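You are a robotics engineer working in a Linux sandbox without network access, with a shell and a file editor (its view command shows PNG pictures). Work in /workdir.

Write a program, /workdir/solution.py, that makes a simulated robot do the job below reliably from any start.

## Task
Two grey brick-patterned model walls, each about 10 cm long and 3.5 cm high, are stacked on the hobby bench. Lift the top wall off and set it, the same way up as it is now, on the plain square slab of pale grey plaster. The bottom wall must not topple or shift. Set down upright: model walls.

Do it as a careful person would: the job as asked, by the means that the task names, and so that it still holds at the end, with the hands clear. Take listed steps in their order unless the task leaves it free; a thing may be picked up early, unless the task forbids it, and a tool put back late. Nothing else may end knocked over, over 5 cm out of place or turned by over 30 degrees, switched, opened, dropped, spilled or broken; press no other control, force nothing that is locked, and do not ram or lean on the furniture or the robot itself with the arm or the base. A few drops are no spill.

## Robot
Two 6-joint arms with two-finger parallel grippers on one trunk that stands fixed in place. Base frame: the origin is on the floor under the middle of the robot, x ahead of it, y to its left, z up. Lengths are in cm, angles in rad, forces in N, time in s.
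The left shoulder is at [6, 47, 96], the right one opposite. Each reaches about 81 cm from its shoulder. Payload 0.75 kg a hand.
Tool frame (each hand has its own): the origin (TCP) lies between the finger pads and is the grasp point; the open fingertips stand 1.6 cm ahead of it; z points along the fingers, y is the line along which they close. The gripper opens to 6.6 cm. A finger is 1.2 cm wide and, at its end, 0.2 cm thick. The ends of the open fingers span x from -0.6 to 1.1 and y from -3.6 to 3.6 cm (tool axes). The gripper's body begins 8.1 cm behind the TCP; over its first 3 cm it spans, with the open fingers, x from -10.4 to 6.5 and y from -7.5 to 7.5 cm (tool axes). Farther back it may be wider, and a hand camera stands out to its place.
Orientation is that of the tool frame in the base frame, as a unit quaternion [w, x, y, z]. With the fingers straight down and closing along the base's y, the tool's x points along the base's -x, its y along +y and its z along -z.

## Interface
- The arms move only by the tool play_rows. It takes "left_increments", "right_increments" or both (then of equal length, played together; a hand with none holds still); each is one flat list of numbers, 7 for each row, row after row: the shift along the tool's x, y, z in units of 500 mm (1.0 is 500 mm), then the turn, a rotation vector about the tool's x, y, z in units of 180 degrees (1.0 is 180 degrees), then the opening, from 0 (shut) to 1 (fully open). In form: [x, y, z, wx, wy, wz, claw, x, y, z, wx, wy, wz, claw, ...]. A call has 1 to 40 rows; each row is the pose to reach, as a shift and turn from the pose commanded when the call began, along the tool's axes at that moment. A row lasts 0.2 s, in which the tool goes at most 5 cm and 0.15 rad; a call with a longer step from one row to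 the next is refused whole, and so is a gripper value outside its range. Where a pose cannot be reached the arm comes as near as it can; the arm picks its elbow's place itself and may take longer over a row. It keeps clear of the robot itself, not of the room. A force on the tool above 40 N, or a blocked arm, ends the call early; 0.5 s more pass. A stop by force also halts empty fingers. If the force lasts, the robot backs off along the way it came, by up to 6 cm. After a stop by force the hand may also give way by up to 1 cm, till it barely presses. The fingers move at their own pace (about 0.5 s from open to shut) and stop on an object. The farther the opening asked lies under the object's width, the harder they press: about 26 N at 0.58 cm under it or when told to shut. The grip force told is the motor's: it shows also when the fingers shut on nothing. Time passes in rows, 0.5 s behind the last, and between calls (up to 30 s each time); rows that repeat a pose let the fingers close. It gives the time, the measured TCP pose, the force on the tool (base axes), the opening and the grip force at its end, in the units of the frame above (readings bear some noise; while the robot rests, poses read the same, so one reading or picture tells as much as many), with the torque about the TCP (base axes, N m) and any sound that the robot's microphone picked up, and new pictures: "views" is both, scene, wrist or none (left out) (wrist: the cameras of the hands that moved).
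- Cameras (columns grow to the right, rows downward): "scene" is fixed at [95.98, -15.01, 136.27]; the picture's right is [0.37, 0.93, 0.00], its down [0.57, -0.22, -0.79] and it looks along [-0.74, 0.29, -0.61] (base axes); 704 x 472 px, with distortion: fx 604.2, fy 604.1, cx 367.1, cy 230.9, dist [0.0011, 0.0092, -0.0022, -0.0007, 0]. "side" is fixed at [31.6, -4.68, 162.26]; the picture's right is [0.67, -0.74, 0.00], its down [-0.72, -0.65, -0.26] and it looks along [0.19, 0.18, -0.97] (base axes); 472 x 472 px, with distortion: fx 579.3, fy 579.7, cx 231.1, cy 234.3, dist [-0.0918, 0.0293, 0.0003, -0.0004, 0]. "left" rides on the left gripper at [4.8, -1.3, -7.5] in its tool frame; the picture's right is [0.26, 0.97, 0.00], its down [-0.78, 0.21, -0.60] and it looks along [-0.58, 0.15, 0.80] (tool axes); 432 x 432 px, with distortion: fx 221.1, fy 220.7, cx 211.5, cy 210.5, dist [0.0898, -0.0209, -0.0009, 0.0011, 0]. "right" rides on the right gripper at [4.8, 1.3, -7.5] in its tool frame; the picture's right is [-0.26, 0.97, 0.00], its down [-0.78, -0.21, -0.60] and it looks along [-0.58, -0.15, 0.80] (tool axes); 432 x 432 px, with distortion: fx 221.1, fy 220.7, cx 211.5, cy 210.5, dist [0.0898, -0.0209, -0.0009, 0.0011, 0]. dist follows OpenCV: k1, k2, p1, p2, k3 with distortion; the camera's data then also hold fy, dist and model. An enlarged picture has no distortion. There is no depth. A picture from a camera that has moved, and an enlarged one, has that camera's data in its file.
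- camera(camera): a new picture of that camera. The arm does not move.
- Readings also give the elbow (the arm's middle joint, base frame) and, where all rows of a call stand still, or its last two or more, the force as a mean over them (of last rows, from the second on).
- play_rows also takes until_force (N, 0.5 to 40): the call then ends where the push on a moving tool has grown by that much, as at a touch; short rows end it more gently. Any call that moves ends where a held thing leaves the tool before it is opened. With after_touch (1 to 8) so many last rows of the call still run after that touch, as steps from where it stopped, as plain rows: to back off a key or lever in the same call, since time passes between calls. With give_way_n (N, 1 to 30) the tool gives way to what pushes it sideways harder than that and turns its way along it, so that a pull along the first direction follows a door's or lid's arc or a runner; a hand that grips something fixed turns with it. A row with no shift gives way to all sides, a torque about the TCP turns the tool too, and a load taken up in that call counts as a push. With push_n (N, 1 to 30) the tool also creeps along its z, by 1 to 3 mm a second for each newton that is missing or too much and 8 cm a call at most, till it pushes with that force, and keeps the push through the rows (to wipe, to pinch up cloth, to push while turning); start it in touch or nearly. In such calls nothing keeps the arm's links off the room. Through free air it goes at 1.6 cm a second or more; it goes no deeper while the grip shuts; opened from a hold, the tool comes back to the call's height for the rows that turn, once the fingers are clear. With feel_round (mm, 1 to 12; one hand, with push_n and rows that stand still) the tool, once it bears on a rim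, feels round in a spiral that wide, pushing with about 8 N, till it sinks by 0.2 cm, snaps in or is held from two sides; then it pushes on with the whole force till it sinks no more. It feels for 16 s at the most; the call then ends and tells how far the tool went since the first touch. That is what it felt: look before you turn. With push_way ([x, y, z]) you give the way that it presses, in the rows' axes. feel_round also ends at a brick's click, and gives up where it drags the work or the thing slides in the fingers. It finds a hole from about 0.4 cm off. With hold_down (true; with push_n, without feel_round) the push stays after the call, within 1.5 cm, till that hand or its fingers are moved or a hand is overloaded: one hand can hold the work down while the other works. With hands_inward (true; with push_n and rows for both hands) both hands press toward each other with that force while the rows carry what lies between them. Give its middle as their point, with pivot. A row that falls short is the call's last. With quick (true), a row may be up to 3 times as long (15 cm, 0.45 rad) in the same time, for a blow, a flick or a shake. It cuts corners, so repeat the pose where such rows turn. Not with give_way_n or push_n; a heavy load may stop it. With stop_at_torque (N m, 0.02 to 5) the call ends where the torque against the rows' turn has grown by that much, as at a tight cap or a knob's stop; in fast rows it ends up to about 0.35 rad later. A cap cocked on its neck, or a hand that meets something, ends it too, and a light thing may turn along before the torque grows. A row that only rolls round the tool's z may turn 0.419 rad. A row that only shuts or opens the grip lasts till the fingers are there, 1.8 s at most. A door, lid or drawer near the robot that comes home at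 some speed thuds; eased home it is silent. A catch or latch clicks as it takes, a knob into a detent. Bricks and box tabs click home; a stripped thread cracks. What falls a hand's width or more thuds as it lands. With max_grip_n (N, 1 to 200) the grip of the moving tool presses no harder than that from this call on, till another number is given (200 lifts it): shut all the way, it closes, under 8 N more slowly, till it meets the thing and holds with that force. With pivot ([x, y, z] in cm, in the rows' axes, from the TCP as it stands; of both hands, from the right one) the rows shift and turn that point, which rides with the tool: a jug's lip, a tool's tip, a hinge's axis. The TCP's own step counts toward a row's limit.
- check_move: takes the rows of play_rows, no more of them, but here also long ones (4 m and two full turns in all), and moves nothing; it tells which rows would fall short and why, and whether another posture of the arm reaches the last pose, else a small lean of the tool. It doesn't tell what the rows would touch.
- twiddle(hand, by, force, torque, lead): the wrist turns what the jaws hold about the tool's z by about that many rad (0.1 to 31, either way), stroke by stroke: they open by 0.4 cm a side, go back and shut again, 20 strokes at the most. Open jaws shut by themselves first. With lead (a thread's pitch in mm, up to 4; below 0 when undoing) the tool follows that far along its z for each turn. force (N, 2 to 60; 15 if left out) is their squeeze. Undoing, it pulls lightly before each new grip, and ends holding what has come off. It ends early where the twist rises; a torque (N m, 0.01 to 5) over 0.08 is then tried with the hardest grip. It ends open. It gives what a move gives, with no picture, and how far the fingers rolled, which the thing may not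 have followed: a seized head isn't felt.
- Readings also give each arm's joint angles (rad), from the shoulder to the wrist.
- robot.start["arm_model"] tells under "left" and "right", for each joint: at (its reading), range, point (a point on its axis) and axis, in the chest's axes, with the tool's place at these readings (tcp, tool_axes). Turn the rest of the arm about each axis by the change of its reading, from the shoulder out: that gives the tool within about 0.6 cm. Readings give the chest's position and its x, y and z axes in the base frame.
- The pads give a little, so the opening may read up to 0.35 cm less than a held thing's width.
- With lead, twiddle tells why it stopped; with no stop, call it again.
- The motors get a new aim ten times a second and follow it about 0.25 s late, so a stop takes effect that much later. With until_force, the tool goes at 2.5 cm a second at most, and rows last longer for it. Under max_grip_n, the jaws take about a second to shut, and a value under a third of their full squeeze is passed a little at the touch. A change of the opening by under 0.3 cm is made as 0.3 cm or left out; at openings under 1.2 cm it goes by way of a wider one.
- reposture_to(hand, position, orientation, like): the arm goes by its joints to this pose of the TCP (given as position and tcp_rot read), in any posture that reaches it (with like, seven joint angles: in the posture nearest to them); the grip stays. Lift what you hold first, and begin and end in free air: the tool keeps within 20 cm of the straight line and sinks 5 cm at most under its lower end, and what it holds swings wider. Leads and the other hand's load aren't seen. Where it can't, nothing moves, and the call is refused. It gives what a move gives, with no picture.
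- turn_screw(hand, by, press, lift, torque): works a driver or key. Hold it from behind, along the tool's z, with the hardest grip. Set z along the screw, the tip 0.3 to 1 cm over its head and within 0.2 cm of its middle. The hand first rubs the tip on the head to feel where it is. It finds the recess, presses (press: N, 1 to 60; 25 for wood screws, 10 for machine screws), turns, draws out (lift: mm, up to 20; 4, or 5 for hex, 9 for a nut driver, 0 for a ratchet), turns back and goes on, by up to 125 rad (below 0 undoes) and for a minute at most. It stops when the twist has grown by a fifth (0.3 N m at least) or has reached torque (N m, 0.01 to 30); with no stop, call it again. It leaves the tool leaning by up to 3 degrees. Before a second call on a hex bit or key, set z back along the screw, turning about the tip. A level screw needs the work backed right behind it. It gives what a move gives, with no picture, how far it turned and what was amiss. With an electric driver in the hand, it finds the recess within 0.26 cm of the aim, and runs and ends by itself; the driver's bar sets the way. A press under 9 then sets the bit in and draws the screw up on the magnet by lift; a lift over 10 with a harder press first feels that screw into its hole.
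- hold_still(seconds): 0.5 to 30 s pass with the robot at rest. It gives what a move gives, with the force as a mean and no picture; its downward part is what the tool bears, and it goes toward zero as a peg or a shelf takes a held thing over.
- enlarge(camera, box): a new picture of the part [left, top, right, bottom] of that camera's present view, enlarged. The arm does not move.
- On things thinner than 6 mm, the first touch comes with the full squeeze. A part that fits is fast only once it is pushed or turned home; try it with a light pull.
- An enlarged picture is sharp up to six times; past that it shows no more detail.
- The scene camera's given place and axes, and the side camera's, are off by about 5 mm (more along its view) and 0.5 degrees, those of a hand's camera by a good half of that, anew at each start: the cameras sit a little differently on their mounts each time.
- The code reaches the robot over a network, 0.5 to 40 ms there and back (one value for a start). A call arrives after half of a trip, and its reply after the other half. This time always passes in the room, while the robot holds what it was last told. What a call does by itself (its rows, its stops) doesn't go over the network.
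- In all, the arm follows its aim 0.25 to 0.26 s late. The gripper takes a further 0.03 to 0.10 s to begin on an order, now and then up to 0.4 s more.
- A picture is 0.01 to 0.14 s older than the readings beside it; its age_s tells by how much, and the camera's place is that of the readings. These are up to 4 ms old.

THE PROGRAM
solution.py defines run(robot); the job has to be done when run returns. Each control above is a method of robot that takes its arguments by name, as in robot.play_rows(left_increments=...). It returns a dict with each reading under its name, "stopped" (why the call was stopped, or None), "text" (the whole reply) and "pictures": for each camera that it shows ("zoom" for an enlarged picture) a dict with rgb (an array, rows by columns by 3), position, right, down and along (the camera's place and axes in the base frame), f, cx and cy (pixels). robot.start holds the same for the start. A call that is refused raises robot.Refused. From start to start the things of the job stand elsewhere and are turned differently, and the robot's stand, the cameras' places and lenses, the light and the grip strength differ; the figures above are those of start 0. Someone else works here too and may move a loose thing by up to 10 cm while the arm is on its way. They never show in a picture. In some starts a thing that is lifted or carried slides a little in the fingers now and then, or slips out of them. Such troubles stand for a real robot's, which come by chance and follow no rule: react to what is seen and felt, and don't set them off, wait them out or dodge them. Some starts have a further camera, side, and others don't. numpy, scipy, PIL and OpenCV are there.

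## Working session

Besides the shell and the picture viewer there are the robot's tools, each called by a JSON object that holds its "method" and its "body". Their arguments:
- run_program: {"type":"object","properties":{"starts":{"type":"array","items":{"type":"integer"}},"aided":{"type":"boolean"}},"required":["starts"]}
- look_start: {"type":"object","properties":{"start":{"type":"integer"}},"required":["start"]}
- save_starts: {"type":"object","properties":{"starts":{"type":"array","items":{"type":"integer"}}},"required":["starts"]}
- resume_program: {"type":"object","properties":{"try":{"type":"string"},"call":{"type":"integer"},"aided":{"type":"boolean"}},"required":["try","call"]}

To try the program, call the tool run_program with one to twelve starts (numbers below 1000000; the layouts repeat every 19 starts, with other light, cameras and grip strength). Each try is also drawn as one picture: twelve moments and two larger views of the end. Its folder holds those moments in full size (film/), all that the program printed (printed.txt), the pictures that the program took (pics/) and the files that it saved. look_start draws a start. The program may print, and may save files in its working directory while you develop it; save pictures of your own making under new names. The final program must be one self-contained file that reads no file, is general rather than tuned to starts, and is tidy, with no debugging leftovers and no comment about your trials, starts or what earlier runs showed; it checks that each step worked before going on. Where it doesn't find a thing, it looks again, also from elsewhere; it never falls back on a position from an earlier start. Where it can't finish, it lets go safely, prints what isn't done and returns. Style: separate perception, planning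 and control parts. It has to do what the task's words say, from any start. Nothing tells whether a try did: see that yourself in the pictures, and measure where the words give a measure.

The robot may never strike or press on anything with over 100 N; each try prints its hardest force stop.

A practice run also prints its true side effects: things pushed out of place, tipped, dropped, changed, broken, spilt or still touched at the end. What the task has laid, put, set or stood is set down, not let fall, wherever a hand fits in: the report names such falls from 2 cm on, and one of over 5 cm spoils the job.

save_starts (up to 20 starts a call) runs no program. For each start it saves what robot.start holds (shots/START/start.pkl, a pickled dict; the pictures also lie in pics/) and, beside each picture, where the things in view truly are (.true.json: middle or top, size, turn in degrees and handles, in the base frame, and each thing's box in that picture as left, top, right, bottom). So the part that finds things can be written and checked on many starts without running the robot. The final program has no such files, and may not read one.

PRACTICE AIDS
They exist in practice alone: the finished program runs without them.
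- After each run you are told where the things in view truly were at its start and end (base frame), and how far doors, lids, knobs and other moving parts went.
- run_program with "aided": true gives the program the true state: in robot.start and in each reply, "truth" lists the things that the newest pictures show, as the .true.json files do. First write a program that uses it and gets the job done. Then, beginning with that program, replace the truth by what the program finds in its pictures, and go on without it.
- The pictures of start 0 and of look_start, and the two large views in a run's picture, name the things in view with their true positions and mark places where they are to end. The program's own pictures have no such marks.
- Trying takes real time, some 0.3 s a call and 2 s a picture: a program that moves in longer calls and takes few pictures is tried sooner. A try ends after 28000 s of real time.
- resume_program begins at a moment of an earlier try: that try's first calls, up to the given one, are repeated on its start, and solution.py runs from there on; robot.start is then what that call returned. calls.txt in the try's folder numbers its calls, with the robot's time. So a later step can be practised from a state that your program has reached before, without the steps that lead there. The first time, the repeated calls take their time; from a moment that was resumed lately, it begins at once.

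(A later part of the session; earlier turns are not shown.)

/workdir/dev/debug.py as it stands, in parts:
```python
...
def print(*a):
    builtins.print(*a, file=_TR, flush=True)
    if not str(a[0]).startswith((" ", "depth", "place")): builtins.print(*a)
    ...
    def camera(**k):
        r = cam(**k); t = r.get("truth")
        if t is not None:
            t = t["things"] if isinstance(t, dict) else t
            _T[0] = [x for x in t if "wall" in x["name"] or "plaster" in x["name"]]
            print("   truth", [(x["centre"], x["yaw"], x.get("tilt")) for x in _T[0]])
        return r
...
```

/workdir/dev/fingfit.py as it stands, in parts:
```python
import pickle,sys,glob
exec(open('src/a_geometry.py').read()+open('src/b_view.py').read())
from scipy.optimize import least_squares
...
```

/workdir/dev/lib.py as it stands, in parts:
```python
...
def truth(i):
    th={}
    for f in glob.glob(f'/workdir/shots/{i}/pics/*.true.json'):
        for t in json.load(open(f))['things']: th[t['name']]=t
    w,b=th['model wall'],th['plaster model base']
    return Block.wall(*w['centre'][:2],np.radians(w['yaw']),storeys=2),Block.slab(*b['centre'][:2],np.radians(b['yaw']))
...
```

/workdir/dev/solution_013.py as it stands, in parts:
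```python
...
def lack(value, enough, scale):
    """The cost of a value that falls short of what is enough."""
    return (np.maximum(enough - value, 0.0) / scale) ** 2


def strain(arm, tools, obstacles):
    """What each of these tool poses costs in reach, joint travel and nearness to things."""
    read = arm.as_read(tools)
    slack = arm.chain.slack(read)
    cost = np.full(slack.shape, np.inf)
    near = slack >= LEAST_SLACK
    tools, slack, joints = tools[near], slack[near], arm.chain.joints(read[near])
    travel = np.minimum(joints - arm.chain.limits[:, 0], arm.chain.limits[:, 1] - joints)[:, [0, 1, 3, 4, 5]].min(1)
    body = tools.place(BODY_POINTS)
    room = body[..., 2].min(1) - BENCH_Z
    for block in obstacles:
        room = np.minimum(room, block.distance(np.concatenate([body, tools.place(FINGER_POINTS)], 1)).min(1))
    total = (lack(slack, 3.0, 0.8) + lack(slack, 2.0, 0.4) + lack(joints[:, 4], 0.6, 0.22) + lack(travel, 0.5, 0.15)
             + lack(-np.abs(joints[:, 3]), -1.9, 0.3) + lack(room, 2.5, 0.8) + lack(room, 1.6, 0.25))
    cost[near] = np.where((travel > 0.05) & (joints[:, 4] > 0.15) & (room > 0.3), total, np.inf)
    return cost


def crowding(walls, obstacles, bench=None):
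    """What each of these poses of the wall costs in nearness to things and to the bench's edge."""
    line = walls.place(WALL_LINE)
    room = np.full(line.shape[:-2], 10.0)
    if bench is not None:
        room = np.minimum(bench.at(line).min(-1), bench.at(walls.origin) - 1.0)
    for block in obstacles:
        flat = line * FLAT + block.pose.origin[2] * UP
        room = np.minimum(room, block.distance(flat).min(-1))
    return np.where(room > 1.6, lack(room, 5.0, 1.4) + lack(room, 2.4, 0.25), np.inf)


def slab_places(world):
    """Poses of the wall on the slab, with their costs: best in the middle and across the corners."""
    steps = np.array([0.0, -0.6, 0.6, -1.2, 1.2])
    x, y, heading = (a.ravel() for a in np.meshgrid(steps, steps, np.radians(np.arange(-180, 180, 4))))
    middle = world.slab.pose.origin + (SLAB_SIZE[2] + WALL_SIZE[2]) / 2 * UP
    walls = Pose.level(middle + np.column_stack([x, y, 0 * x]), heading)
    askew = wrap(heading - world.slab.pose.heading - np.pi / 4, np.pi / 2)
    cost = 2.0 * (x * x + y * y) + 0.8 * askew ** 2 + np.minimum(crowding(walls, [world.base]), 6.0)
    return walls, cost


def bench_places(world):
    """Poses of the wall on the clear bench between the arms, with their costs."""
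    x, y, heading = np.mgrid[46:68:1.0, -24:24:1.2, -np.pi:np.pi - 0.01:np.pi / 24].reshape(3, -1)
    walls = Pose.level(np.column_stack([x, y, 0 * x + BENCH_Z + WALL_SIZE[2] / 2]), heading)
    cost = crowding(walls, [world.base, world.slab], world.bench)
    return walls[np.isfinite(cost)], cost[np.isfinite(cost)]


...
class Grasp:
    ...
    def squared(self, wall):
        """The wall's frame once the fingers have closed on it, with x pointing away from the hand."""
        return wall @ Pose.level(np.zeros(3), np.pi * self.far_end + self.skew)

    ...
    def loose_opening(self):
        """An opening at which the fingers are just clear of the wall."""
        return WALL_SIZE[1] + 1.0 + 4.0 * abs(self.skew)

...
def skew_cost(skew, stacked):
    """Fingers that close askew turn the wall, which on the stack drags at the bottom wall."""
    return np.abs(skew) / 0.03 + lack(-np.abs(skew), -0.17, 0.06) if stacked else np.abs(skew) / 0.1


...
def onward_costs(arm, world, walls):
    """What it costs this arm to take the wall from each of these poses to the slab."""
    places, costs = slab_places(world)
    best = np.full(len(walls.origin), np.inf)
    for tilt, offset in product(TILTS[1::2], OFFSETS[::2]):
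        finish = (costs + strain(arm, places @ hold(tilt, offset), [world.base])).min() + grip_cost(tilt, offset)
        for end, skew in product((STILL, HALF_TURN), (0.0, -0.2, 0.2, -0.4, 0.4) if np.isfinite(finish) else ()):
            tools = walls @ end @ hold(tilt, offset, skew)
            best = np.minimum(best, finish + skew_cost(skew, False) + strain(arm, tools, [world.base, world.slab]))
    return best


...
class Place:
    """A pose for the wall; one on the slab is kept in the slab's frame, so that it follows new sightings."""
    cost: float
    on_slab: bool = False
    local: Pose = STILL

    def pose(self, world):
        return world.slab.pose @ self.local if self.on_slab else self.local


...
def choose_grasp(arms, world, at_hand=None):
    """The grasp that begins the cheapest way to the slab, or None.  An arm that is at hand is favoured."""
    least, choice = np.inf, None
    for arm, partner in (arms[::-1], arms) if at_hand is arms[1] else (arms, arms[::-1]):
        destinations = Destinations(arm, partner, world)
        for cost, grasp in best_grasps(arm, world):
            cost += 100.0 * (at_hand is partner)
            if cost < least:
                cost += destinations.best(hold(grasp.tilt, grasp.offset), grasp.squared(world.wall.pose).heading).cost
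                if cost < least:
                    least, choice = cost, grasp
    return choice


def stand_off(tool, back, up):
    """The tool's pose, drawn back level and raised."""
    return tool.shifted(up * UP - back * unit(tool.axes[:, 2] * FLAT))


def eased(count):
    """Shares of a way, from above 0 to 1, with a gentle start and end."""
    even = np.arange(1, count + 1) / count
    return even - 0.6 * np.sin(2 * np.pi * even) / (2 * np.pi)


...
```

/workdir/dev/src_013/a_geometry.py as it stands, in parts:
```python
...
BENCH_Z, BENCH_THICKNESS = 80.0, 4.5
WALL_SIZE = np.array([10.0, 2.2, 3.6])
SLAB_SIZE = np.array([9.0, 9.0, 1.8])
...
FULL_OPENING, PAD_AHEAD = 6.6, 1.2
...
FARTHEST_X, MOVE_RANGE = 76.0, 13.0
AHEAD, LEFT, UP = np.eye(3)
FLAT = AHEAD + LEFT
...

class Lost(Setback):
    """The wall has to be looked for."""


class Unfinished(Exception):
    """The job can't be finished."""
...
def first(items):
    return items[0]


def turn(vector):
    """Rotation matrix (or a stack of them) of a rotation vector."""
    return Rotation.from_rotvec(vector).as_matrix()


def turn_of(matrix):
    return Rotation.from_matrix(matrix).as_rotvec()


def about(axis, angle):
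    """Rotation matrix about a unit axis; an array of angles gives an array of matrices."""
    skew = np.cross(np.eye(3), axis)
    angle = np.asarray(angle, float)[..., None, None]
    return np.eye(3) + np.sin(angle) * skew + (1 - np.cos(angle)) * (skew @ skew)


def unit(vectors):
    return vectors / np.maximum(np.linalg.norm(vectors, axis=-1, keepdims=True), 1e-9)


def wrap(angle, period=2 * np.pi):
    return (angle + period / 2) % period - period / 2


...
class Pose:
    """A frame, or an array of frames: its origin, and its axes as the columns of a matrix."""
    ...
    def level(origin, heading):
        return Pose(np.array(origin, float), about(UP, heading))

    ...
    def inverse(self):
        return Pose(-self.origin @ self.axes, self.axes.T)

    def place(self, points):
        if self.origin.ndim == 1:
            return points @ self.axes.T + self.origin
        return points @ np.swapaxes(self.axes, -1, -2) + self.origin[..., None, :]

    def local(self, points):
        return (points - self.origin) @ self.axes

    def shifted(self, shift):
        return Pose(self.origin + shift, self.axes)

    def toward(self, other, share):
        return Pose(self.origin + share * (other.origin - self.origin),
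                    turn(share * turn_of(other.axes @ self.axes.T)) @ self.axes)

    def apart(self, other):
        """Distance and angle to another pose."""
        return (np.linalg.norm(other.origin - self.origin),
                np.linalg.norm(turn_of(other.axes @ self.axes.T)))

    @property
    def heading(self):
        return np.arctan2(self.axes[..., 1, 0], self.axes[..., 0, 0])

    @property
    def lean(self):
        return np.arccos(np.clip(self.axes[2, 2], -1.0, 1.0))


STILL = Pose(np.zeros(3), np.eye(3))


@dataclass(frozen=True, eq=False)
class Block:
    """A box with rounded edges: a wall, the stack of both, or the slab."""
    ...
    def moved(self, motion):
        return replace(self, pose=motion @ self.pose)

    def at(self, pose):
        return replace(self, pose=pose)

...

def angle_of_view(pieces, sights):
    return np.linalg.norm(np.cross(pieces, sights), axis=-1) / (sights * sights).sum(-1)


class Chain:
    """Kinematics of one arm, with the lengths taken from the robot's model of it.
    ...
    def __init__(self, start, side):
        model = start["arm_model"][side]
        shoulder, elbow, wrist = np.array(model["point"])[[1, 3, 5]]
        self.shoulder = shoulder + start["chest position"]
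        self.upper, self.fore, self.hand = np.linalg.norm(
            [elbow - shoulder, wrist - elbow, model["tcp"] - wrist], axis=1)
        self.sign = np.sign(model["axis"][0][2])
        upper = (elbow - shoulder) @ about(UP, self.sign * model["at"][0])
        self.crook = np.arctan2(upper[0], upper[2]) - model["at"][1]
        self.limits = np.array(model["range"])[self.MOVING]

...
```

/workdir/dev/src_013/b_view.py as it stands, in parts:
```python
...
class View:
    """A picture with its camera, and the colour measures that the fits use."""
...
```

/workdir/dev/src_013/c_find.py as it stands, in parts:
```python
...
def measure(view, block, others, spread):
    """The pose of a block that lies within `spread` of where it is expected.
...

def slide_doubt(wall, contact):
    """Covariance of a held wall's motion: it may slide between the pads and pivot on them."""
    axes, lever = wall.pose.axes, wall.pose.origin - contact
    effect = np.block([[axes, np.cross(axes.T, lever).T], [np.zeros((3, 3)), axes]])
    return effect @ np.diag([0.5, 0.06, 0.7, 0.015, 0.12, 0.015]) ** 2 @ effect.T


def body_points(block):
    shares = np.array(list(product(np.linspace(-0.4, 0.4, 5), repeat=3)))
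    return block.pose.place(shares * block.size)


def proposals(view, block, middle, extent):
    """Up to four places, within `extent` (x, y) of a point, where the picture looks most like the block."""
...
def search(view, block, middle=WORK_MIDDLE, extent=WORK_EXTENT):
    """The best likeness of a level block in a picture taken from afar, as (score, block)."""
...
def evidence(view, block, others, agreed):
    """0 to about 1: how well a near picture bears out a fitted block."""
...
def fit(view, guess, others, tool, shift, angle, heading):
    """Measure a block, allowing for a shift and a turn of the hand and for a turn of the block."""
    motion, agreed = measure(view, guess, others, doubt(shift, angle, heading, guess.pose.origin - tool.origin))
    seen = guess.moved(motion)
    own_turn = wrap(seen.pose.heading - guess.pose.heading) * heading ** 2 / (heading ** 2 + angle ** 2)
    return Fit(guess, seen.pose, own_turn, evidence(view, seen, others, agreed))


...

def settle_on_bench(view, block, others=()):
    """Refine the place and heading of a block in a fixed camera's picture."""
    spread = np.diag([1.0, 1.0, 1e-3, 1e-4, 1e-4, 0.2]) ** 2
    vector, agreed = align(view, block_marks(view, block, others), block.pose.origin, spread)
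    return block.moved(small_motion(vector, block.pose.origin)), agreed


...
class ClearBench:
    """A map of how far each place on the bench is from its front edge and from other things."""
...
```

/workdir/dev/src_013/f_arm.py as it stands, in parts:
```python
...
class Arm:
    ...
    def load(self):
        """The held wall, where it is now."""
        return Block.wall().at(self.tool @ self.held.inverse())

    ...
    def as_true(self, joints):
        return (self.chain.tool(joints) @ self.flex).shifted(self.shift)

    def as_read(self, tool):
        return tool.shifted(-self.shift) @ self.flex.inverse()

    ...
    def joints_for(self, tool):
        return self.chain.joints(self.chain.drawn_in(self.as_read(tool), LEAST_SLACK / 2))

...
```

```bash
cd /workdir && python3 - <<'E'
import re
def sub(path, old, new, count=1):
    s=open(path).read()
    assert s.count(old)>=1, (path, old)
    assert count!=1 or s.count(old)==1, (path, old, s.count(old))
    open(path,'w').write(s.replace(old,new))
A='src/a_geometry.py'
sub(A,'''class Lost(Setback):
    """The wall has to be looked for."""


''','')
sub(A,'''    @property
    def lean(self):
        return np.arccos(np.clip(self.axes[2, 2], -1.0, 1.0))


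STILL = Pose(np.zeros(3), np.eye(3))
''','''
STILL = Pose(np.zeros(3), np.eye(3))
HALF_TURN = Pose.level(np.zeros(3), np.pi)
UPRIGHT, ON_SIDE, ON_END = np.eye(3), about(AHEAD, np.pi / 2), about(LEFT, np.pi / 2)
''')
sub(A,'''    @property
    def top(self):
        return self.corners()[:, 2].max()

    def corners(self):
        return self.pose.place(np.array(list(product((-0.5, 0.5), repeat=3))) * self.size)
''','''    def stood(self, foot):
        """The block, raised or lowered until its lowest corner is at this height."""
        return self.at(self.pose.shifted((foot - self.corners()[:, 2].min()) * UP))

    def levelled(self):
        """The block, turned the shortest way onto one of its faces."""
        rises = self.pose.axes[2]
        upward = self.pose.axes @ (np.sign(rises) * (np.abs(rises) == np.abs(rises).max()))
        lean = np.arccos(min(upward[2], 1.0))
        return self.at(Pose(self.pose.origin, turn(lean * unit(np.cross(upward, UP))) @ self.pose.axes))

    @property
    def on_side(self):
        return np.argmax(np.abs(self.pose.axes[2])) == 1

    @property
    def top(self):
        return self.corners()[:, 2].max()

    def lattice(self, count, share=1.0):
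        """Points spread evenly through this share of the block, `count` along each edge."""
        shares = np.array(list(product(np.linspace(-share / 2, share / 2, count), repeat=3)))
        return self.pose.place(shares * self.size)

    def corners(self):
        return self.lattice(2)
''')
sub(A,'''def angle_of_view(pieces, sights):''','''def headroom(points, obstacles, margin):
    """How high the points are above the bench, or above the level obstacles that they are within `margin` of."""
    ground = np.full(len(points), BENCH_Z)
    for block in obstacles:
        over = (np.abs(block.pose.local(points)) < block.size / 2 + margin)[:, :2].all(1)
        ground[over] = np.maximum(ground[over], block.top)
    return (points[:, 2] - ground).min()


def angle_of_view(pieces, sights):''')

C='src/c_find.py'
sub(C,'''def slide_doubt(wall, contact):
    """Covariance of a held wall's motion: it may slide between the pads and pivot on them."""
    axes, lever = wall.pose.axes, wall.pose.origin - contact
    effect = np.block([[axes, np.cross(axes.T, lever).T], [np.zeros((3, 3)), axes]])
    return effect @ np.diag([0.5, 0.06, 0.7, 0.015, 0.12, 0.015]) ** 2 @ effect.T


def body_points(block):
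    shares = np.array(list(product(np.linspace(-0.4, 0.4, 5), repeat=3)))
    return block.pose.place(shares * block.size)
''','''def slide_doubt(wall, tool):
    """Covariance of a held wall's motion: it may slide between the pads and pivot on them."""
    axes, lever = wall.pose.axes, wall.pose.origin - tool.place(PAD_AHEAD * UP)
    pinched = np.abs(tool.axes[:, 1] @ axes) > 0.7
    doubts = [*np.where(pinched, 0.06, [0.5, 0.7, 0.7]), *np.where(pinched, 0.12, 0.015)]
    effect = np.block([[axes, np.cross(axes.T, lever).T], [np.zeros((3, 3)), axes]])
    return effect @ np.diag(doubts) ** 2 @ effect.T
''')
sub(C,'body_points(block)','block.lattice(5, 0.8)',2)
sub(C,'own_turn = wrap(seen.pose.heading - guess.pose.heading) * heading','own_turn = turn_of(motion.axes)[2] * heading')
sub(C,'''def settle_on_bench(view, block, others=()):''','''def find_fallen(view, near, others):
    """The best fit, as (score, block), of a wall that rests near a point on any face or propped up at one end."""
    spread = np.diag([1.0, 1.0, 1.2, 0.12, 0.12, 0.12]) ** 2
    attitudes = [about(LEFT, pitch) @ axes for axes in (UPRIGHT, ON_SIDE) for pitch in (0.0, -0.4, 0.4)]
    best = (0.0, None)
    for axes in [*attitudes, ON_END]:
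        model = Block.wall().at(Pose(near, axes)).stood(BENCH_Z + 0.5)
        for guess in proposals(view, model, near, (MOVE_RANGE, MOVE_RANGE)):
            motion, agreed = measure(view, guess, others, spread)
            wall = guess.moved(motion)
            if abs(headroom(wall.lattice(7), others, -0.5)) < 1.0:
                best = max(best, (evidence(view, wall, others, agreed), wall), key=first)
    return best


def laid_flat(wall, others):
    """A wall that nearly lies flat on a face, set exactly so on what is under it."""
    flat = wall.levelled()
    if flat.pose.apart(wall.pose)[1] > 0.12:
        return wall
    return flat.at(flat.pose.shifted(-headroom(flat.lattice(7), others, -0.5) * UP))


def with_top_side(wall, before):
    """The wall looks the same either way up.  Its top is taken to be where the shortest
    turn from its former pose has brought it, which is the way that it has toppled."""
    flips = [wall.pose.axes * signs for signs in ([1, 1, 1], [1, -1, -1], [-1, 1, -1], [-1, -1, 1])]
    way = np.tanh(np.linalg.norm((wall.pose.origin - before.origin) * FLAT)) * unit((wall.pose.origin - before.origin) * FLAT)
    axes = max(flips, key=lambda axes: np.trace(before.axes.T @ axes) + 0.5 * way @ axes @ before.axes[2])
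    return wall.at(Pose(wall.pose.origin, axes))


def settle_on_bench(view, block, others=()):''')
E
cat > src/e_plan.py <<'E'


# ================================================================== planning

TILTS = np.radians(np.arange(30, 61, 3))
OFFSETS = np.array([0.0, 0.7, 1.4, 2.1])
SKEWS = np.radians([0] + [side * angle for angle in (2, 4, 6, 9, 12, 15, 19, 24, 30) for side in (1, -1)])
LEAST_SLACK = 0.4
CARRY_GAP = 2.3

# Points on the hand, in the tool frame: the open fingers, and the front of the gripper's body.
FINGER_POINTS = np.array([[x, side * y, z] for side in (-1, 1)
                          for x, y, z in ((0.8, 3.6, 1.8), (1.3, 4.8, -1.0), (1.8, 5.5, -4.5))])
BODY_POINTS = np.array([[x, share * y, z] for share in (-1.0, -0.5, 0.0, 0.5, 1.0)
                        for x, y, z in ((2.5, 7.5, -8.1), (6.5, 3.5, -8.1), (6.5, 3.5, -11.1), (-11.0, 3.5, -8.1))])
WALL_LINE = np.linspace(-0.42, 0.42, 5)[:, None] * WALL_SIZE[0] * AHEAD


def hold(tilt, offset, face_up=0):
    """The tool in the wall's frame: it points along the wall and down, closes across it, and its pads meet
    `offset` short of the middle.  A wall on its side, with face 1 or -1 up, is held a little above its middle."""
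    axes = about(LEFT, np.pi - tilt)
    tool = Pose(0.5 * abs(face_up) * UP - offset * AHEAD - PAD_AHEAD * axes[:, 2], axes)
    return Pose(np.zeros(3), about(AHEAD, -face_up * np.pi / 2)) @ tool


def span(held):
    """The width of the wall between the fingers."""
    return WALL_SIZE[np.argmax(np.abs(held.axes[:, 1]))]


def skewed(tool, skew):
    """The tool, turned about the vertical through its pads."""
    axes = about(UP, skew) @ tool.axes
    return Pose(tool.origin + PAD_AHEAD * (tool.axes - axes)[..., 2], axes)


def lack(value, enough, scale):
    """The cost of a value that falls short of what is enough."""
    return (np.maximum(enough - value, 0.0) / scale) ** 2


def strain(arm, tools, obstacles):
    """What each of these tool poses costs in reach, joint travel and nearness to things."""
    read = arm.as_read(tools)
    slack = arm.chain.slack(read)
    cost = np.full(slack.shape, np.inf)
    near = slack >= LEAST_SLACK
    tools, slack, joints = tools[near], slack[near], arm.chain.joints(read[near])
    travel = np.minimum(joints - arm.chain.limits[:, 0], arm.chain.limits[:, 1] - joints)[:, [0, 1, 3, 4, 5]].min(1)
    body = tools.place(BODY_POINTS)
    room = body[..., 2].min(1) - BENCH_Z
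    for block in obstacles:
        room = np.minimum(room, block.distance(np.concatenate([body, tools.place(FINGER_POINTS)], 1)).min(1))
    total = (lack(slack, 3.0, 0.8) + lack(slack, 2.0, 0.4) + lack(joints[:, 4], 0.6, 0.22) + lack(travel, 0.5, 0.15)
             + lack(-np.abs(joints[:, 3]), -1.9, 0.3) + lack(room, 2.5, 0.8) + lack(room, 1.6, 0.25))
    cost[near] = np.where((travel > 0.05) & (joints[:, 4] > 0.15) & (room > 0.3), total, np.inf)
    return cost


def crowding(walls, obstacles, bench=None):
    """What each of these poses of the wall costs in nearness to things and to the bench's edge."""
    line = walls.place(WALL_LINE)
    room = np.full(line.shape[:-2], 10.0)
    if bench is not None:
        room = np.minimum(bench.at(line).min(-1), bench.at(walls.origin) - 1.0)
    for block in obstacles:
        flat = line * FLAT + block.pose.origin[2] * UP
        room = np.minimum(room, block.distance(flat).min(-1))
    return np.where(room > 1.6, lack(room, 5.0, 1.4) + lack(room, 2.4, 0.25), np.inf)


def slab_places(world):
    """Poses of the wall on the slab, with their costs: best in the middle and across the corners."""
    steps = np.array([0.0, -0.6, 0.6, -1.2, 1.2])
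    x, y, heading = (a.ravel() for a in np.meshgrid(steps, steps, np.radians(np.arange(-180, 180, 4))))
    middle = world.slab.pose.origin + (SLAB_SIZE[2] + WALL_SIZE[2]) / 2 * UP
    walls = Pose.level(middle + np.column_stack([x, y, 0 * x]), heading)
    askew = wrap(heading - world.slab.pose.heading - np.pi / 4, np.pi / 2)
    cost = 2.0 * (x * x + y * y) + 0.8 * askew ** 2 + np.minimum(crowding(walls, [world.base]), 6.0)
    return walls, cost


def bench_places(world, attitude):
    """Poses of the wall on the clear bench between the arms, with their costs."""
    x, y, heading = np.mgrid[46:68:1.0, -24:24:1.2, -np.pi:np.pi - 0.01:np.pi / 24].reshape(3, -1)
    walls = Pose.level(np.column_stack([x, y, 0 * x]), heading) @ Block.wall().at(Pose(np.zeros(3), attitude)).stood(BENCH_Z).pose
    cost = crowding(walls, [world.base, world.slab], world.bench)
    return walls[np.isfinite(cost)], cost[np.isfinite(cost)]


@dataclass(frozen=True, eq=False)
class Grasp:
    """Which arm takes the wall, from which end, with what hold, and how far askew the fingers come at it."""
    arm: object
    end: Pose
    held: Pose
    skew: float

    @property
    def loose_opening(self):
        """An opening at which the fingers are just clear of the wall."""
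        return min(span(self.held) + 1.0 + 4.0 * abs(self.skew), FULL_OPENING)

    def tool(self, wall):
        return skewed(wall @ self.end @ self.held, self.skew)

    def squared(self, wall):
        """The wall's frame once the fingers have closed on it, with x pointing away from the hand."""
        return self.tool(wall) @ self.held.inverse()


def grip_cost(tilt, offset):
    return ((tilt - np.radians(39)) / np.radians(11)) ** 2 + 2.8 * offset ** 2


def skew_cost(skew, stacked):
    """Fingers that close askew turn the wall, which on the stack drags at the bottom wall."""
    return np.abs(skew) / 0.03 + lack(-np.abs(skew), -0.17, 0.06) if stacked else np.abs(skew) / 0.1


def best_grasps(arm, world):
    """The ways for this arm to take the wall, with their costs, cheapest first."""
    wall, found = world.wall, []
    stacked = wall.pose.origin[2] > world.base.top + WALL_SIZE[2] / 2 - 0.1
    for end, tilt, offset in product((STILL, HALF_TURN), TILTS, OFFSETS):
        held = hold(tilt, offset, wall.on_side * np.sign((wall.pose @ end).axes[2, 1]))
        costs = strain(arm, skewed(wall.pose @ end @ held, SKEWS), [world.base, world.slab]) + skew_cost(SKEWS, stacked)
        if np.isfinite(costs.min()):
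            found.append((costs.min() + grip_cost(tilt, offset), Grasp(arm, end, held, SKEWS[np.argmin(costs)])))
    return sorted(found, key=first)


def onward_costs(arm, world, walls):
    """What it costs this arm to take the wall from each of these poses to the slab."""
    places, costs = slab_places(world)
    best = np.full(len(walls.origin), np.inf)
    for tilt, offset in product(TILTS[1::2], OFFSETS[::2]):
        finish = (costs + strain(arm, places @ hold(tilt, offset), [world.base])).min() + grip_cost(tilt, offset)
        for end, skew in product((STILL, HALF_TURN), (0.0, -0.2, 0.2, -0.4, 0.4) if np.isfinite(finish) else ()):
            tools = skewed(walls @ (end @ hold(tilt, offset)), skew)
            best = np.minimum(best, finish + skew_cost(skew, False) + strain(arm, tools, [world.base, world.slab]))
    return best


@dataclass(frozen=True, eq=False)
class Place:
    """A pose for the wall; one on the slab is kept in the slab's frame, so that it follows new sightings."""
    cost: float
    on_slab: bool = False
    local: Pose = STILL

    def pose(self, world):
        return world.slab.pose @ self.local if self.on_slab else self.local


class Destinations:
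    """Where an arm can leave the wall: on the slab, or on the bench for the other arm.  A wall that is
    taken up from its side can't be set upright with that hold; it is stood on its end, to be taken anew."""
    RELAY_COST, DEAD_END_COST = 8.0, 60.0

    def __init__(self, arm, partner, world):
        self.arm, self.world = arm, world
        self.upending = world.wall.on_side
        self.takers = [partner, arm] if self.upending else [partner]
        self.on_slab = slab_places(world)

    @cached_property
    def on_bench(self):
        walls, costs = bench_places(self.world, ON_END if self.upending else UPRIGHT)
        reached = np.linalg.norm(walls.origin - self.arm.chain.shoulder, axis=1) < self.arm.chain.reach
        return walls[reached], costs[reached]

    @cached_property
    def relays(self):
        walls, costs = self.on_bench
        onward = [onward_costs(taker, self.world, walls) for taker in self.takers]
        dead_end = self.DEAD_END_COST + self.world.slab.distance(walls.origin)
        return walls, costs + self.RELAY_COST + np.min([*onward, dead_end], axis=0)

    def best(self, held, now):
        """The cheapest place, given the tool's pose in the wall's frame and the wall's pose now."""
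        base, slab = self.world.base, self.world.slab
        options = []
        if not self.upending:
            cost, wall = self.cheapest(*self.on_slab, held, now, [base])
            options.append(Place(cost, True, slab.pose.inverse() @ wall))
        if self.upending or cost > self.RELAY_COST:
            cost, wall = self.cheapest(*self.relays, held, now, [base, slab])
            options.append(Place(cost, False, wall))
        return min(options, key=lambda place: place.cost)

    def aside(self, held, now):
        """A clear place on the bench close by."""
        walls, costs = self.on_bench
        costs = costs + 0.5 * np.linalg.norm(walls.origin - now.origin, axis=1)
        cost, wall = self.cheapest(walls, costs, held, now, [self.world.base, self.world.slab])
        return Place(cost, False, wall)

    def cheapest(self, walls, costs, held, now, obstacles):
        if not len(costs):
            return np.inf, STILL
        turning = np.arccos(np.clip(((walls.axes * now.axes).sum((1, 2)) - 1) / 2, -1, 1))
        costs = costs + strain(self.arm, walls @ held, obstacles) + 0.6 * turning
        return costs.min(), walls[np.argmin(costs)]


def choose_grasp(arms, world, at_hand=None):
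    """The grasp that begins the cheapest way to the slab, or None.  An arm that is at hand is favoured."""
    least, choice = np.inf, None
    for arm, partner in (arms[::-1], arms) if at_hand is arms[1] else (arms, arms[::-1]):
        destinations = Destinations(arm, partner, world)
        for cost, grasp in best_grasps(arm, world):
            cost += 100.0 * (at_hand is partner)
            if cost < least:
                cost += destinations.best(grasp.held, grasp.squared(world.wall.pose)).cost
                if cost < least:
                    least, choice = cost, grasp
    return choice


def stand_off(tool, back, up):
    """The tool's pose, drawn back level and raised."""
    return tool.shifted(up * UP - back * unit(tool.axes[:, 2] * FLAT))


def lookout(chain, spot, distance):
    """A pose from which an arm's hand camera has a steep view of a spot, clear of the fingers."""
    x, y, _ = spot - chain.shoulder
    axes = about(UP, np.arctan2(y, x)) @ about(LEFT, np.pi - 0.6)
    return Pose(spot - distance * axes @ [0.1, 0.0, 1.0], axes)


def eased(count):
    """Shares of a way, from above 0 to 1, with a gentle start and end."""
    even = np.arange(1, count + 1) / count
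    return even - 0.6 * np.sin(2 * np.pi * even) / (2 * np.pi)


def joint_path(start, goal):
    """Joint angles, one set a row, that move all joints in step."""
    count = int(np.max(np.abs(goal - start) / [0.04, 0.04, 0.06, 0.1, 0.1, 0.1])) + 2
    return start + eased(count)[:, None] * (goal - start)


def level_path(chain, start, goal):
    """Tool poses, one a row, that turn the shortest way and keep the wrist on a straight line."""
    distance, angle = start.apart(goal)
    tools = []
    for share in eased(int(max(distance / 0.9, angle / 0.06)) + 2):
        tool = start.toward(goal, share)
        wrist = (1 - share) * chain.wrist(start) + share * chain.wrist(goal)
        tools.append(tool.shifted((wrist - chain.wrist(tool)) * FLAT))
    return tools


def carry_path(arm, goal, obstacles):
    """Tool poses that take the held wall to a goal, as low as is safe over the bench and the obstacles."""
    start = arm.as_true(arm.goal)
    if start.axes[2] @ goal.axes[2] > 0.6:
        tools = level_path(arm.chain, start, goal)
    else:
        tools = [arm.as_true(joints) for joints in joint_path(arm.goal, arm.joints_for(goal))]
    points = np.vstack([BODY_POINTS, FINGER_POINTS, Block.wall().at(arm.held.inverse()).lattice(5)])
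    places = np.array([tool.origin for tool in tools])
    needed = places[:, 2] + [CARRY_GAP - headroom(tool.place(points), obstacles, 2.5) for tool in tools]
    needed = np.maximum(needed, min(start.origin[2], goal.origin[2]))
    needed[[0, -1]] = np.maximum(needed[[0, -1]], places[[0, -1], 2])
    rows = np.arange(len(tools))
    heights = (needed - 0.4 * np.abs(rows[:, None] - rows)).max(1)
    return [tool.shifted((height - tool.origin[2]) * UP) for tool, height in zip(tools, heights)]
E
python3 - <<'E'
def sub(path, old, new):
    s=open(path).read(); assert s.count(old)==1,(path,old); open(path,'w').write(s.replace(old,new))
sub('/workdir/src/a_geometry.py','''        self.sign = np.sign(model["axis"][0][2])''','''        self.reach = self.upper + self.fore + self.hand
        self.sign = np.sign(model["axis"][0][2])''')
E
cat > dev/test_plan.py <<'E'
exec(open('/workdir/dev/lib.py').read())
from types import SimpleNamespace as NS
np.set_printoptions(suppress=True,precision=1,linewidth=170)
mode=sys.argv[1]; rng=np.random.default_rng(int(sys.argv[2]) if len(sys.argv)>2 else 0)
for i in range(19):
    s=pickle.load(open(f'shots/{i}/start.pkl','rb'));T=truth(i)
    try: m=pickle.load(open(f'/tmp/bench{i}.pkl','rb'))
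    except Exception:
        v=View(s['pictures']['scene'])
        B=[search(v,m) for m in(Block.wall(storeys=2),Block.slab())]
        v.camera=v.camera.shifted(T[0].pose.origin-B[0][1].pose.origin);d=Pose(T[0].pose.origin-B[0][1].pose.origin,np.eye(3))
        m=ClearBench([v],[b.moved(d) for _,b in B]);pickle.dump(m,open(f'/tmp/bench{i}.pkl','wb'))
    x,y=T[0].pose.origin[:2];h=T[0].pose.heading
    w=NS(wall=Block.wall(x,y,h,83.6),base=Block.wall(x,y,h),slab=T[1],bench=m)
    if mode=='lying':
        for _ in range(200):
            p=T[0].pose.origin+rng.uniform(.2,.8)*(T[1].pose.origin-T[0].pose.origin)+rng.normal(0,3,3)
            w.wall=Block.wall().at(Pose(p,about(UP,h+rng.normal(0,.6))@about(AHEAD,rng.choice([-1,1])*np.pi/2))).stood(80)
            if headroom(w.wall.lattice(7),[w.base,w.slab],0.3)>-.1 and p[0]>51: break
    arms=[NS(side=k,chain=Chain(s,k),as_read=lambda t:t) for k in('left','right')]
    t0=time.time();out=f'{i} wall {w.wall.pose.origin[:2]} slab {T[1].pose.origin[:2]}'
    for leg in range(4):
        g=choose_grasp(arms,w)
        if g is None: out+=' NONE';break
        o=arms[g.arm is arms[0]];H=g.held;P=Destinations(g.arm,o,w).best(H,g.squared(w.wall.pose));c,p=P.cost,P.pose(w)
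        ch=g.arm.chain;a,b=g.tool(w.wall.pose),p@H
        out+=f'\n    {g.arm.side} tilt {np.degrees(np.arcsin(H.axes[0,2])):.0f} off {-H.place(1.2*UP)[0]:.1f} skew {np.degrees(g.skew):.0f} slack {ch.slack(a):.1f} q{ch.joints(a)[3:]} -> {p.origin} slack {ch.slack(b):.1f} q{ch.joints(b)[3:]} c {c:.1f}'
        w.wall=w.wall.at(p)
        if P.on_slab:break
    print(out,'%.1fs'%(time.time()-t0))
E
python3 dev/test_plan.py stack
```

```text
0 wall [54.7 15. ] slab [54.9  0.8]
    left tilt 39 off -0.0 skew 0 slack 8.1 q[ 0.8  1.  -1.6] -> [54.9  0.8 83.6] slack 6.1 q[ 0.3  0.6 -0.5] c 1.2 0.1s
1 wall [51.9  5. ] slab [62.9 -4.4]
    right tilt 51 off 0.7 skew 0 slack 2.9 q[ 0.9  0.9 -1.4] -> [62.9 -4.4 83.6] slack 5.4 q[ 0.8  0.5 -1.1] c 2.8 1.2s
2 wall [61.7 15. ] slab [53.5  0.2]
    left tilt 45 off -0.0 skew 2 slack 2.7 q[ 0.8  1.2 -1.5] -> [53.5  0.2 83.6] slack 7.3 q[ 0.8  0.5 -1.1] c 0.9 0.1s
3 wall [58.  11.2] slab [56.6 -2.8]
    left tilt 42 off -0.0 skew 0 slack 4.0 q[ 0.8  1.1 -1.5] -> [56.6 -2.8 83.6] slack 3.6 q[ 0.1  0.5 -0.1] c 3.3 0.4s
4 wall [58.  7.] slab [ 65.1 -11.2]
    left tilt 48 off -0.0 skew 0 slack 3.1 q[ 0.9  1.1 -1.5] -> [52.  -6.  81.8] slack 2.8 q[ 0.8  0.8 -1.2] c 18.5
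    right tilt 39 off -0.0 skew 0 slack 5.3 q[ 0.7  1.  -1.5] -> [ 65.1 -11.2  83.6] slack 4.7 q[ 0.   0.6 -0. ] c 2.5 3.6s
5 wall [67.2 15. ] slab [58.6 -2.8]
    left tilt 57 off 0.7 skew 15 slack 2.3 q[ 1.   1.  -1.5] -> [58.6 -2.8 83.6] slack 5.1 q[ 1.1  0.4 -1.4] c 3.7 0.1s
6 wall [53.9 15. ] slab [ 55.9 -15.6]
    left tilt 42 off -0.0 skew 0 slack 9.2 q[ 0.8  1.  -1.7] -> [52.  -3.6 81.8] slack 3.3 q[ 0.7  0.8 -1.1] c 17.0
    right tilt 42 off -0.0 skew -2 slack 4.9 q[ 0.8  1.  -1.5] -> [ 55.9 -15.6  83.6] slack 12.3 q[ 0.9  0.6 -1.5] c 0.5 3.8s
7 wall [58.  5.] slab [63.1 -8.8]
    right tilt 60 off 0.7 skew -12 slack 2.0 q[ 1.1  0.7 -1.4] -> [63.1 -8.8 83.6] slack 8.3 q[ 1.5  0.5 -1.8] c 1.6 1.0s
8 wall [58.  16.1] slab [65.9 -8. ]
    left tilt 45 off -0.0 skew 0 slack 6.0 q[ 0.9  1.1 -1.6] -> [53.  -2.4 81.8] slack 3.8 q[ 0.8  0.8 -1.2] c 19.4
    right tilt 45 off -0.0 skew -9 slack 5.3 q[ 0.9  0.9 -1.5] -> [65.9 -8.  83.6] slack 3.9 q[ 0.2  0.5 -0.3] c 3.7 3.6s
9 wall [63.  14.8] slab [ 60.6 -15.4]
    left tilt 48 off -0.0 skew 6 slack 2.7 q[ 0.9  1.1 -1.5] -> [57.   1.2 81.8] slack 3.1 q[ 0.9  0.9 -1.4] c 26.0
    right tilt 48 off -0.0 skew -30 slack 4.4 q[ 0.8  0.6 -1.1] -> [ 60.6 -15.4  83.6] slack 9.8 q[ 1.1  0.6 -1.5] c 0.2 1.7s
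10 wall [58.  12.7] slab [ 58.1 -12.4]
    left tilt 42 off -0.0 skew 0 slack 4.6 q[ 0.8  1.1 -1.5] -> [52.   0.  81.8] slack 5.5 q[ 0.8  0.8 -1.3] c 16.7
    right tilt 42 off -0.0 skew -9 slack 4.4 q[ 0.8  0.9 -1.3] -> [ 58.1 -12.4  83.6] slack 9.7 q[ 0.8  0.6 -1.3] c 0.4 2.7s
11 wall [58.  23.7] slab [59.8  1.5]
    left tilt 42 off -0.0 skew 0 slack 7.5 q[ 0.8  1.2 -1.7] -> [59.8  1.5 83.6] slack 4.0 q[ 0.2  0.5 -0.3] c 3.0 0.6s
12 wall [58.   3.4] slab [ 64.2 -19.3]
    right tilt 57 off 0.7 skew -12 slack 2.5 q[ 1.   0.8 -1.4] -> [ 64.2 -19.3  83.6] slack 11.1 q[ 1.5  0.6 -1.9] c 0.4 1.4s
13 wall [58.  5.] slab [ 60.7 -20.2]
    right tilt 60 off 0.7 skew -12 slack 2.0 q[ 1.1  0.7 -1.4] -> [ 60.7 -20.2  83.6] slack 13.2 q[ 1.5  0.8 -2.1] c 0.2 1.6s
14 wall [53.9 10. ] slab [ 58.6 -10.6]
    left tilt 57 off 0.7 skew 0 slack 9.2 q[ 1.2  1.  -1.9] -> [ 58.  -10.   83.6] slack 1.9 q[ 0.   0.3 -0. ] c 13.6 1.5s
15 wall [58.  12.8] slab [55.4  0. ]
    left tilt 42 off -0.0 skew 0 slack 4.6 q[ 0.8  1.1 -1.5] -> [55.4  0.  83.6] slack 5.8 q[ 0.5  0.5 -0.7] c 1.5 0.1s
16 wall [63.1 10. ] slab [ 64.7 -19.4]
    left tilt 51 off 0.7 skew 9 slack 2.4 q[ 0.9  1.  -1.4] -> [53.  -2.4 81.8] slack 5.3 q[ 1.   0.7 -1.5] c 15.7
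    right tilt 42 off -0.0 skew -9 slack 4.9 q[ 0.8  0.9 -1.4] -> [ 64.7 -19.4  83.6] slack 7.9 q[ 0.7  0.6 -1.1] c 0.7 4.7s
17 wall [58.  14.9] slab [ 64.3 -12.9]
    left tilt 42 off -0.0 skew 0 slack 5.3 q[ 0.8  1.1 -1.6] -> [52.  -1.2 81.8] slack 4.7 q[ 0.7  0.8 -1.2] c 17.4
    right tilt 42 off -0.0 skew -9 slack 5.0 q[ 0.8  0.9 -1.4] -> [ 64.3 -12.9  83.6] slack 6.3 q[ 0.5  0.5 -0.8] c 1.5 3.7s
18 wall [53.7 10. ] slab [ 60.4 -13.8]
    left tilt 36 off -0.0 skew 0 slack 6.5 q[ 0.7  1.  -1.4] -> [52.  -2.4 81.8] slack 3.7 q[ 0.5  0.8 -0.9] c 18.3
    right tilt 42 off -0.0 skew -12 slack 4.8 q[ 0.8  0.9 -1.4] -> [ 60.4 -13.8  83.6] slack 8.7 q[ 0.8  0.6 -1.2] c 0.5 3.2s
```

```bash
cd /workdir && python3 dev/test_plan.py lying
```

```text
0 wall [58.7 12.4] slab [54.9  0.8] NONE 0.1s
1 wall [57.3  6.5] slab [62.9 -4.4]
    left tilt 45 off 2.1 skew 19 slack 2.8 q[ 0.8  1.1 -1.5] -> [53.  -4.8 85. ] slack 3.9 q[-0.6  0.7 -2.2] c 14.7
    right tilt 45 off -0.0 skew 0 slack 10.3 q[0.9 0.5 1.9] -> [62.9 -4.4 83.6] slack 4.3 q[ 0.3  0.5 -0.3] c 4.6 3.8s
2 wall [52.8 10.5] slab [53.5  0.2]
    left tilt 39 off -0.0 skew 30 slack 5.5 q[ 0.7  1.1 -1.7] -> [55.  22.8 85. ] slack 13.2 q[-1.1  1.  -1.2] c 9.9
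    left tilt 42 off -0.0 skew 0 slack 18.0 q[1.3 0.6 1.3] -> [53.5  0.2 83.6] slack 7.0 q[ 0.6  0.5 -0.8] c 2.6 8.8s
3 wall [62.5  5.1] slab [56.6 -2.8]
    left tilt 36 off 0.7 skew 24 slack 2.7 q[ 0.3  0.7 -0.5] -> [55.  21.6 85. ] slack 13.2 q[1.2 1.  1.2] c 12.8
    left tilt 42 off -0.0 skew 0 slack 17.2 q[-1.3  0.6 -1.3] -> [56.6 -2.8 83.6] slack 3.7 q[-0.   0.5  0. ] c 4.3 4.5s
4 wall [52.8 -4.7] slab [ 65.1 -11.2]
    right tilt 42 off -0.0 skew 0 slack 8.8 q[ 0.8  0.6 -1.3] -> [ 55. -24.  85.] slack 18.6 q[1.3 0.6 1.3] c 11.6
    right tilt 42 off -0.0 skew 0 slack 13.5 q[-1.   0.9 -1.2] -> [ 65.1 -11.2  83.6] slack 5.2 q[-0.3  0.5  0.5] c 3.1 6.7s
5 wall [65.8  5.3] slab [58.6 -2.8]
    left tilt 48 off 0.7 skew 19 slack 3.7 q[-0.5  0.4  0.6] -> [57.  22.8 85. ] slack 10.7 q[-0.9  1.  -1.5] c 13.8
    left tilt 45 off -0.0 skew 0 slack 15.5 q[1.1 0.6 1.5] -> [58.6 -2.8 83.6] slack 3.1 q[ 0.   0.5 -0. ] c 5.7 5.9s
6 wall [61.3 -2.9] slab [ 55.9 -15.6]
    right tilt 42 off -0.0 skew -24 slack 2.7 q[ 0.5  0.7 -0.8] -> [ 53. -24.  85.] slack 15.2 q[-1.1  1.  -1.2] c 9.9
    right tilt 39 off -0.0 skew 0 slack 20.8 q[1.5 0.6 1.1] -> [ 55.9 -15.6  83.6] slack 8.6 q[-0.8  0.9  1.5] c 1.6 4.5s
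7 wall [66.3  1.9] slab [63.1 -8.8]
    left tilt 48 off 2.1 skew 30 slack 1.6 q[ 0.5  0.6 -0.7] -> [53.  -1.2 85. ] slack 6.0 q[-0.6  0.7 -2.3] c 12.4
    right tilt 42 off -0.0 skew 0 slack 9.0 q[0.9 0.5 1.9] -> [63.1 -8.8 83.6] slack 5.7 q[-0.3  0.5  0.4] c 3.0 2.3s
8 wall [64.5  5.4] slab [65.9 -8. ]
    left tilt 39 off 1.4 skew 30 slack 1.8 q[ 0.4  0.8 -0.7] -> [54.  -1.2 85. ] slack 7.7 q[-0.9  0.5 -1.9] c 13.9
    right tilt 45 off -0.0 skew 0 slack 7.4 q[0.7 0.6 2.1] -> [65.9 -8.  83.6] slack 4.0 q[ 0.1  0.5 -0.1] c 4.8 2.6s
9 wall [63.4  2.9] slab [ 60.6 -15.4]
    left tilt 42 off 0.7 skew 30 slack 2.0 q[ 0.4  0.7 -0.6] -> [59.  -3.6 85. ] slack 3.2 q[0.3 0.5 2.7] c 80.2 NONE 1.3s
10 wall [51.2 -3.8] slab [ 58.1 -12.4]
    right tilt 39 off -0.0 skew 2 slack 6.7 q[ 0.8  0.8 -1.4] -> [ 61. -24.  85.] slack 11.5 q[1.1 0.8 1.4] c 9.9
    right tilt 39 off -0.0 skew 0 slack 11.1 q[-1.1  0.8 -1.4] -> [ 58.1 -12.4  83.6] slack 9.5 q[ 0.7  0.6 -1.1] c 1.4 4.5s
11 wall [62.  14.2] slab [59.8  1.5]
    left tilt 36 off 0.7 skew 19 slack 3.8 q[ 0.6  1.  -1.3] -> [55.  13.2 85. ] slack 13.0 q[1.3 0.8 1.3] c 12.7
    left tilt 42 off -0.0 skew 0 slack 9.7 q[-1.   0.9 -1.4] -> [59.8  1.5 83.6] slack 4.0 q[ 0.2  0.5 -0.3] c 4.0 4.9s
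12 wall [60.1 -3.8] slab [ 64.2 -19.3]
    right tilt 42 off 0.7 skew 9 slack 4.4 q[ 0.6  0.7 -1. ] -> [ 54. -24.  85.] slack 14.4 q[-1.   1.  -1.2] c 9.5
    right tilt 42 off -0.0 skew 0 slack 19.3 q[1.3 0.6 1.3] -> [ 64.2 -19.3  83.6] slack 8.5 q[-0.7  0.6  1.1] c 1.8 3.8s
13 wall [60.4 -5. ] slab [ 60.7 -20.2]
    right tilt 42 off -0.0 skew -12 slack 3.9 q[ 0.6  0.7 -1. ] -> [ 54. -12.  85.] slack 9.7 q[-1.   0.9 -1.4] c 9.4
    right tilt 39 off -0.0 skew 0 slack 12.8 q[1.2 0.7 1.4] -> [ 60.7 -20.2  83.6] slack 9.3 q[-0.8  0.7  1.3] c 1.3 3.6s
14 wall [52.  -0.7] slab [ 58.6 -10.6]
    right tilt 39 off -0.0 skew -15 slack 8.5 q[ 0.2  0.4 -0.3] -> [ 54. -24.  85.] slack 14.7 q[-1.1  1.  -1.1] c 9.6
    right tilt 39 off -0.0 skew 0 slack 19.8 q[1.4 0.6 1.1] -> [ 58.6 -10.6  83.6] slack 8.5 q[-0.6  0.6  0.9] c 1.7 5.2s
15 wall [52.1 12.7] slab [55.4  0. ]
    left tilt 42 off -0.0 skew 30 slack 14.9 q[ 1.1  0.5 -1.5] -> [55.  22.8 85. ] slack 12.9 q[-1.   1.  -1.3] c 10.4
    left tilt 39 off -0.0 skew 0 slack 18.6 q[1.4 0.6 1.2] -> [55.4  0.  83.6] slack 5.6 q[-0.1  0.5  0.1] c 2.9 6.8s
16 wall [63.3 -6.9] slab [ 64.7 -19.4]
    right tilt 42 off -0.0 skew 0 slack 4.8 q[ 0.   0.5 -0. ] -> [ 55. -24.  85.] slack 13.7 q[-1.   1.  -1.2] c 9.8
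    right tilt 42 off -0.0 skew 0 slack 18.3 q[1.3 0.6 1.3] -> [ 64.7 -19.4  83.6] slack 8.1 q[-0.7  0.6  1.1] c 1.8 4.6s
17 wall [61.3 -0.1] slab [ 64.3 -12.9]
    right tilt 48 off -0.0 skew -30 slack 3.2 q[ 0.5  0.5 -0.7] -> [ 54.  -14.4  85. ] slack 9.1 q[0.8 1.  1.5] c 10.6
    right tilt 39 off -0.0 skew 0 slack 15.1 q[-1.3  0.6 -1.3] -> [ 64.3 -12.9  83.6] slack 6.0 q[ 0.3  0.5 -0.4] c 2.5 5.6s
18 wall [55.2 -4.3] slab [ 60.4 -13.8]
    right tilt 39 off -0.0 skew 0 slack 6.4 q[ 0.7  0.7 -1.1] -> [ 54. -24.  85.] slack 14.7 q[-1.1  1.  -1.1] c 9.4
    right tilt 42 off -0.0 skew 0 slack 19.2 q[1.3 0.6 1.3] -> [ 60.4 -13.8  83.6] slack 8.9 q[-0.8  0.6  1.2] c 1.8 4.3s
```

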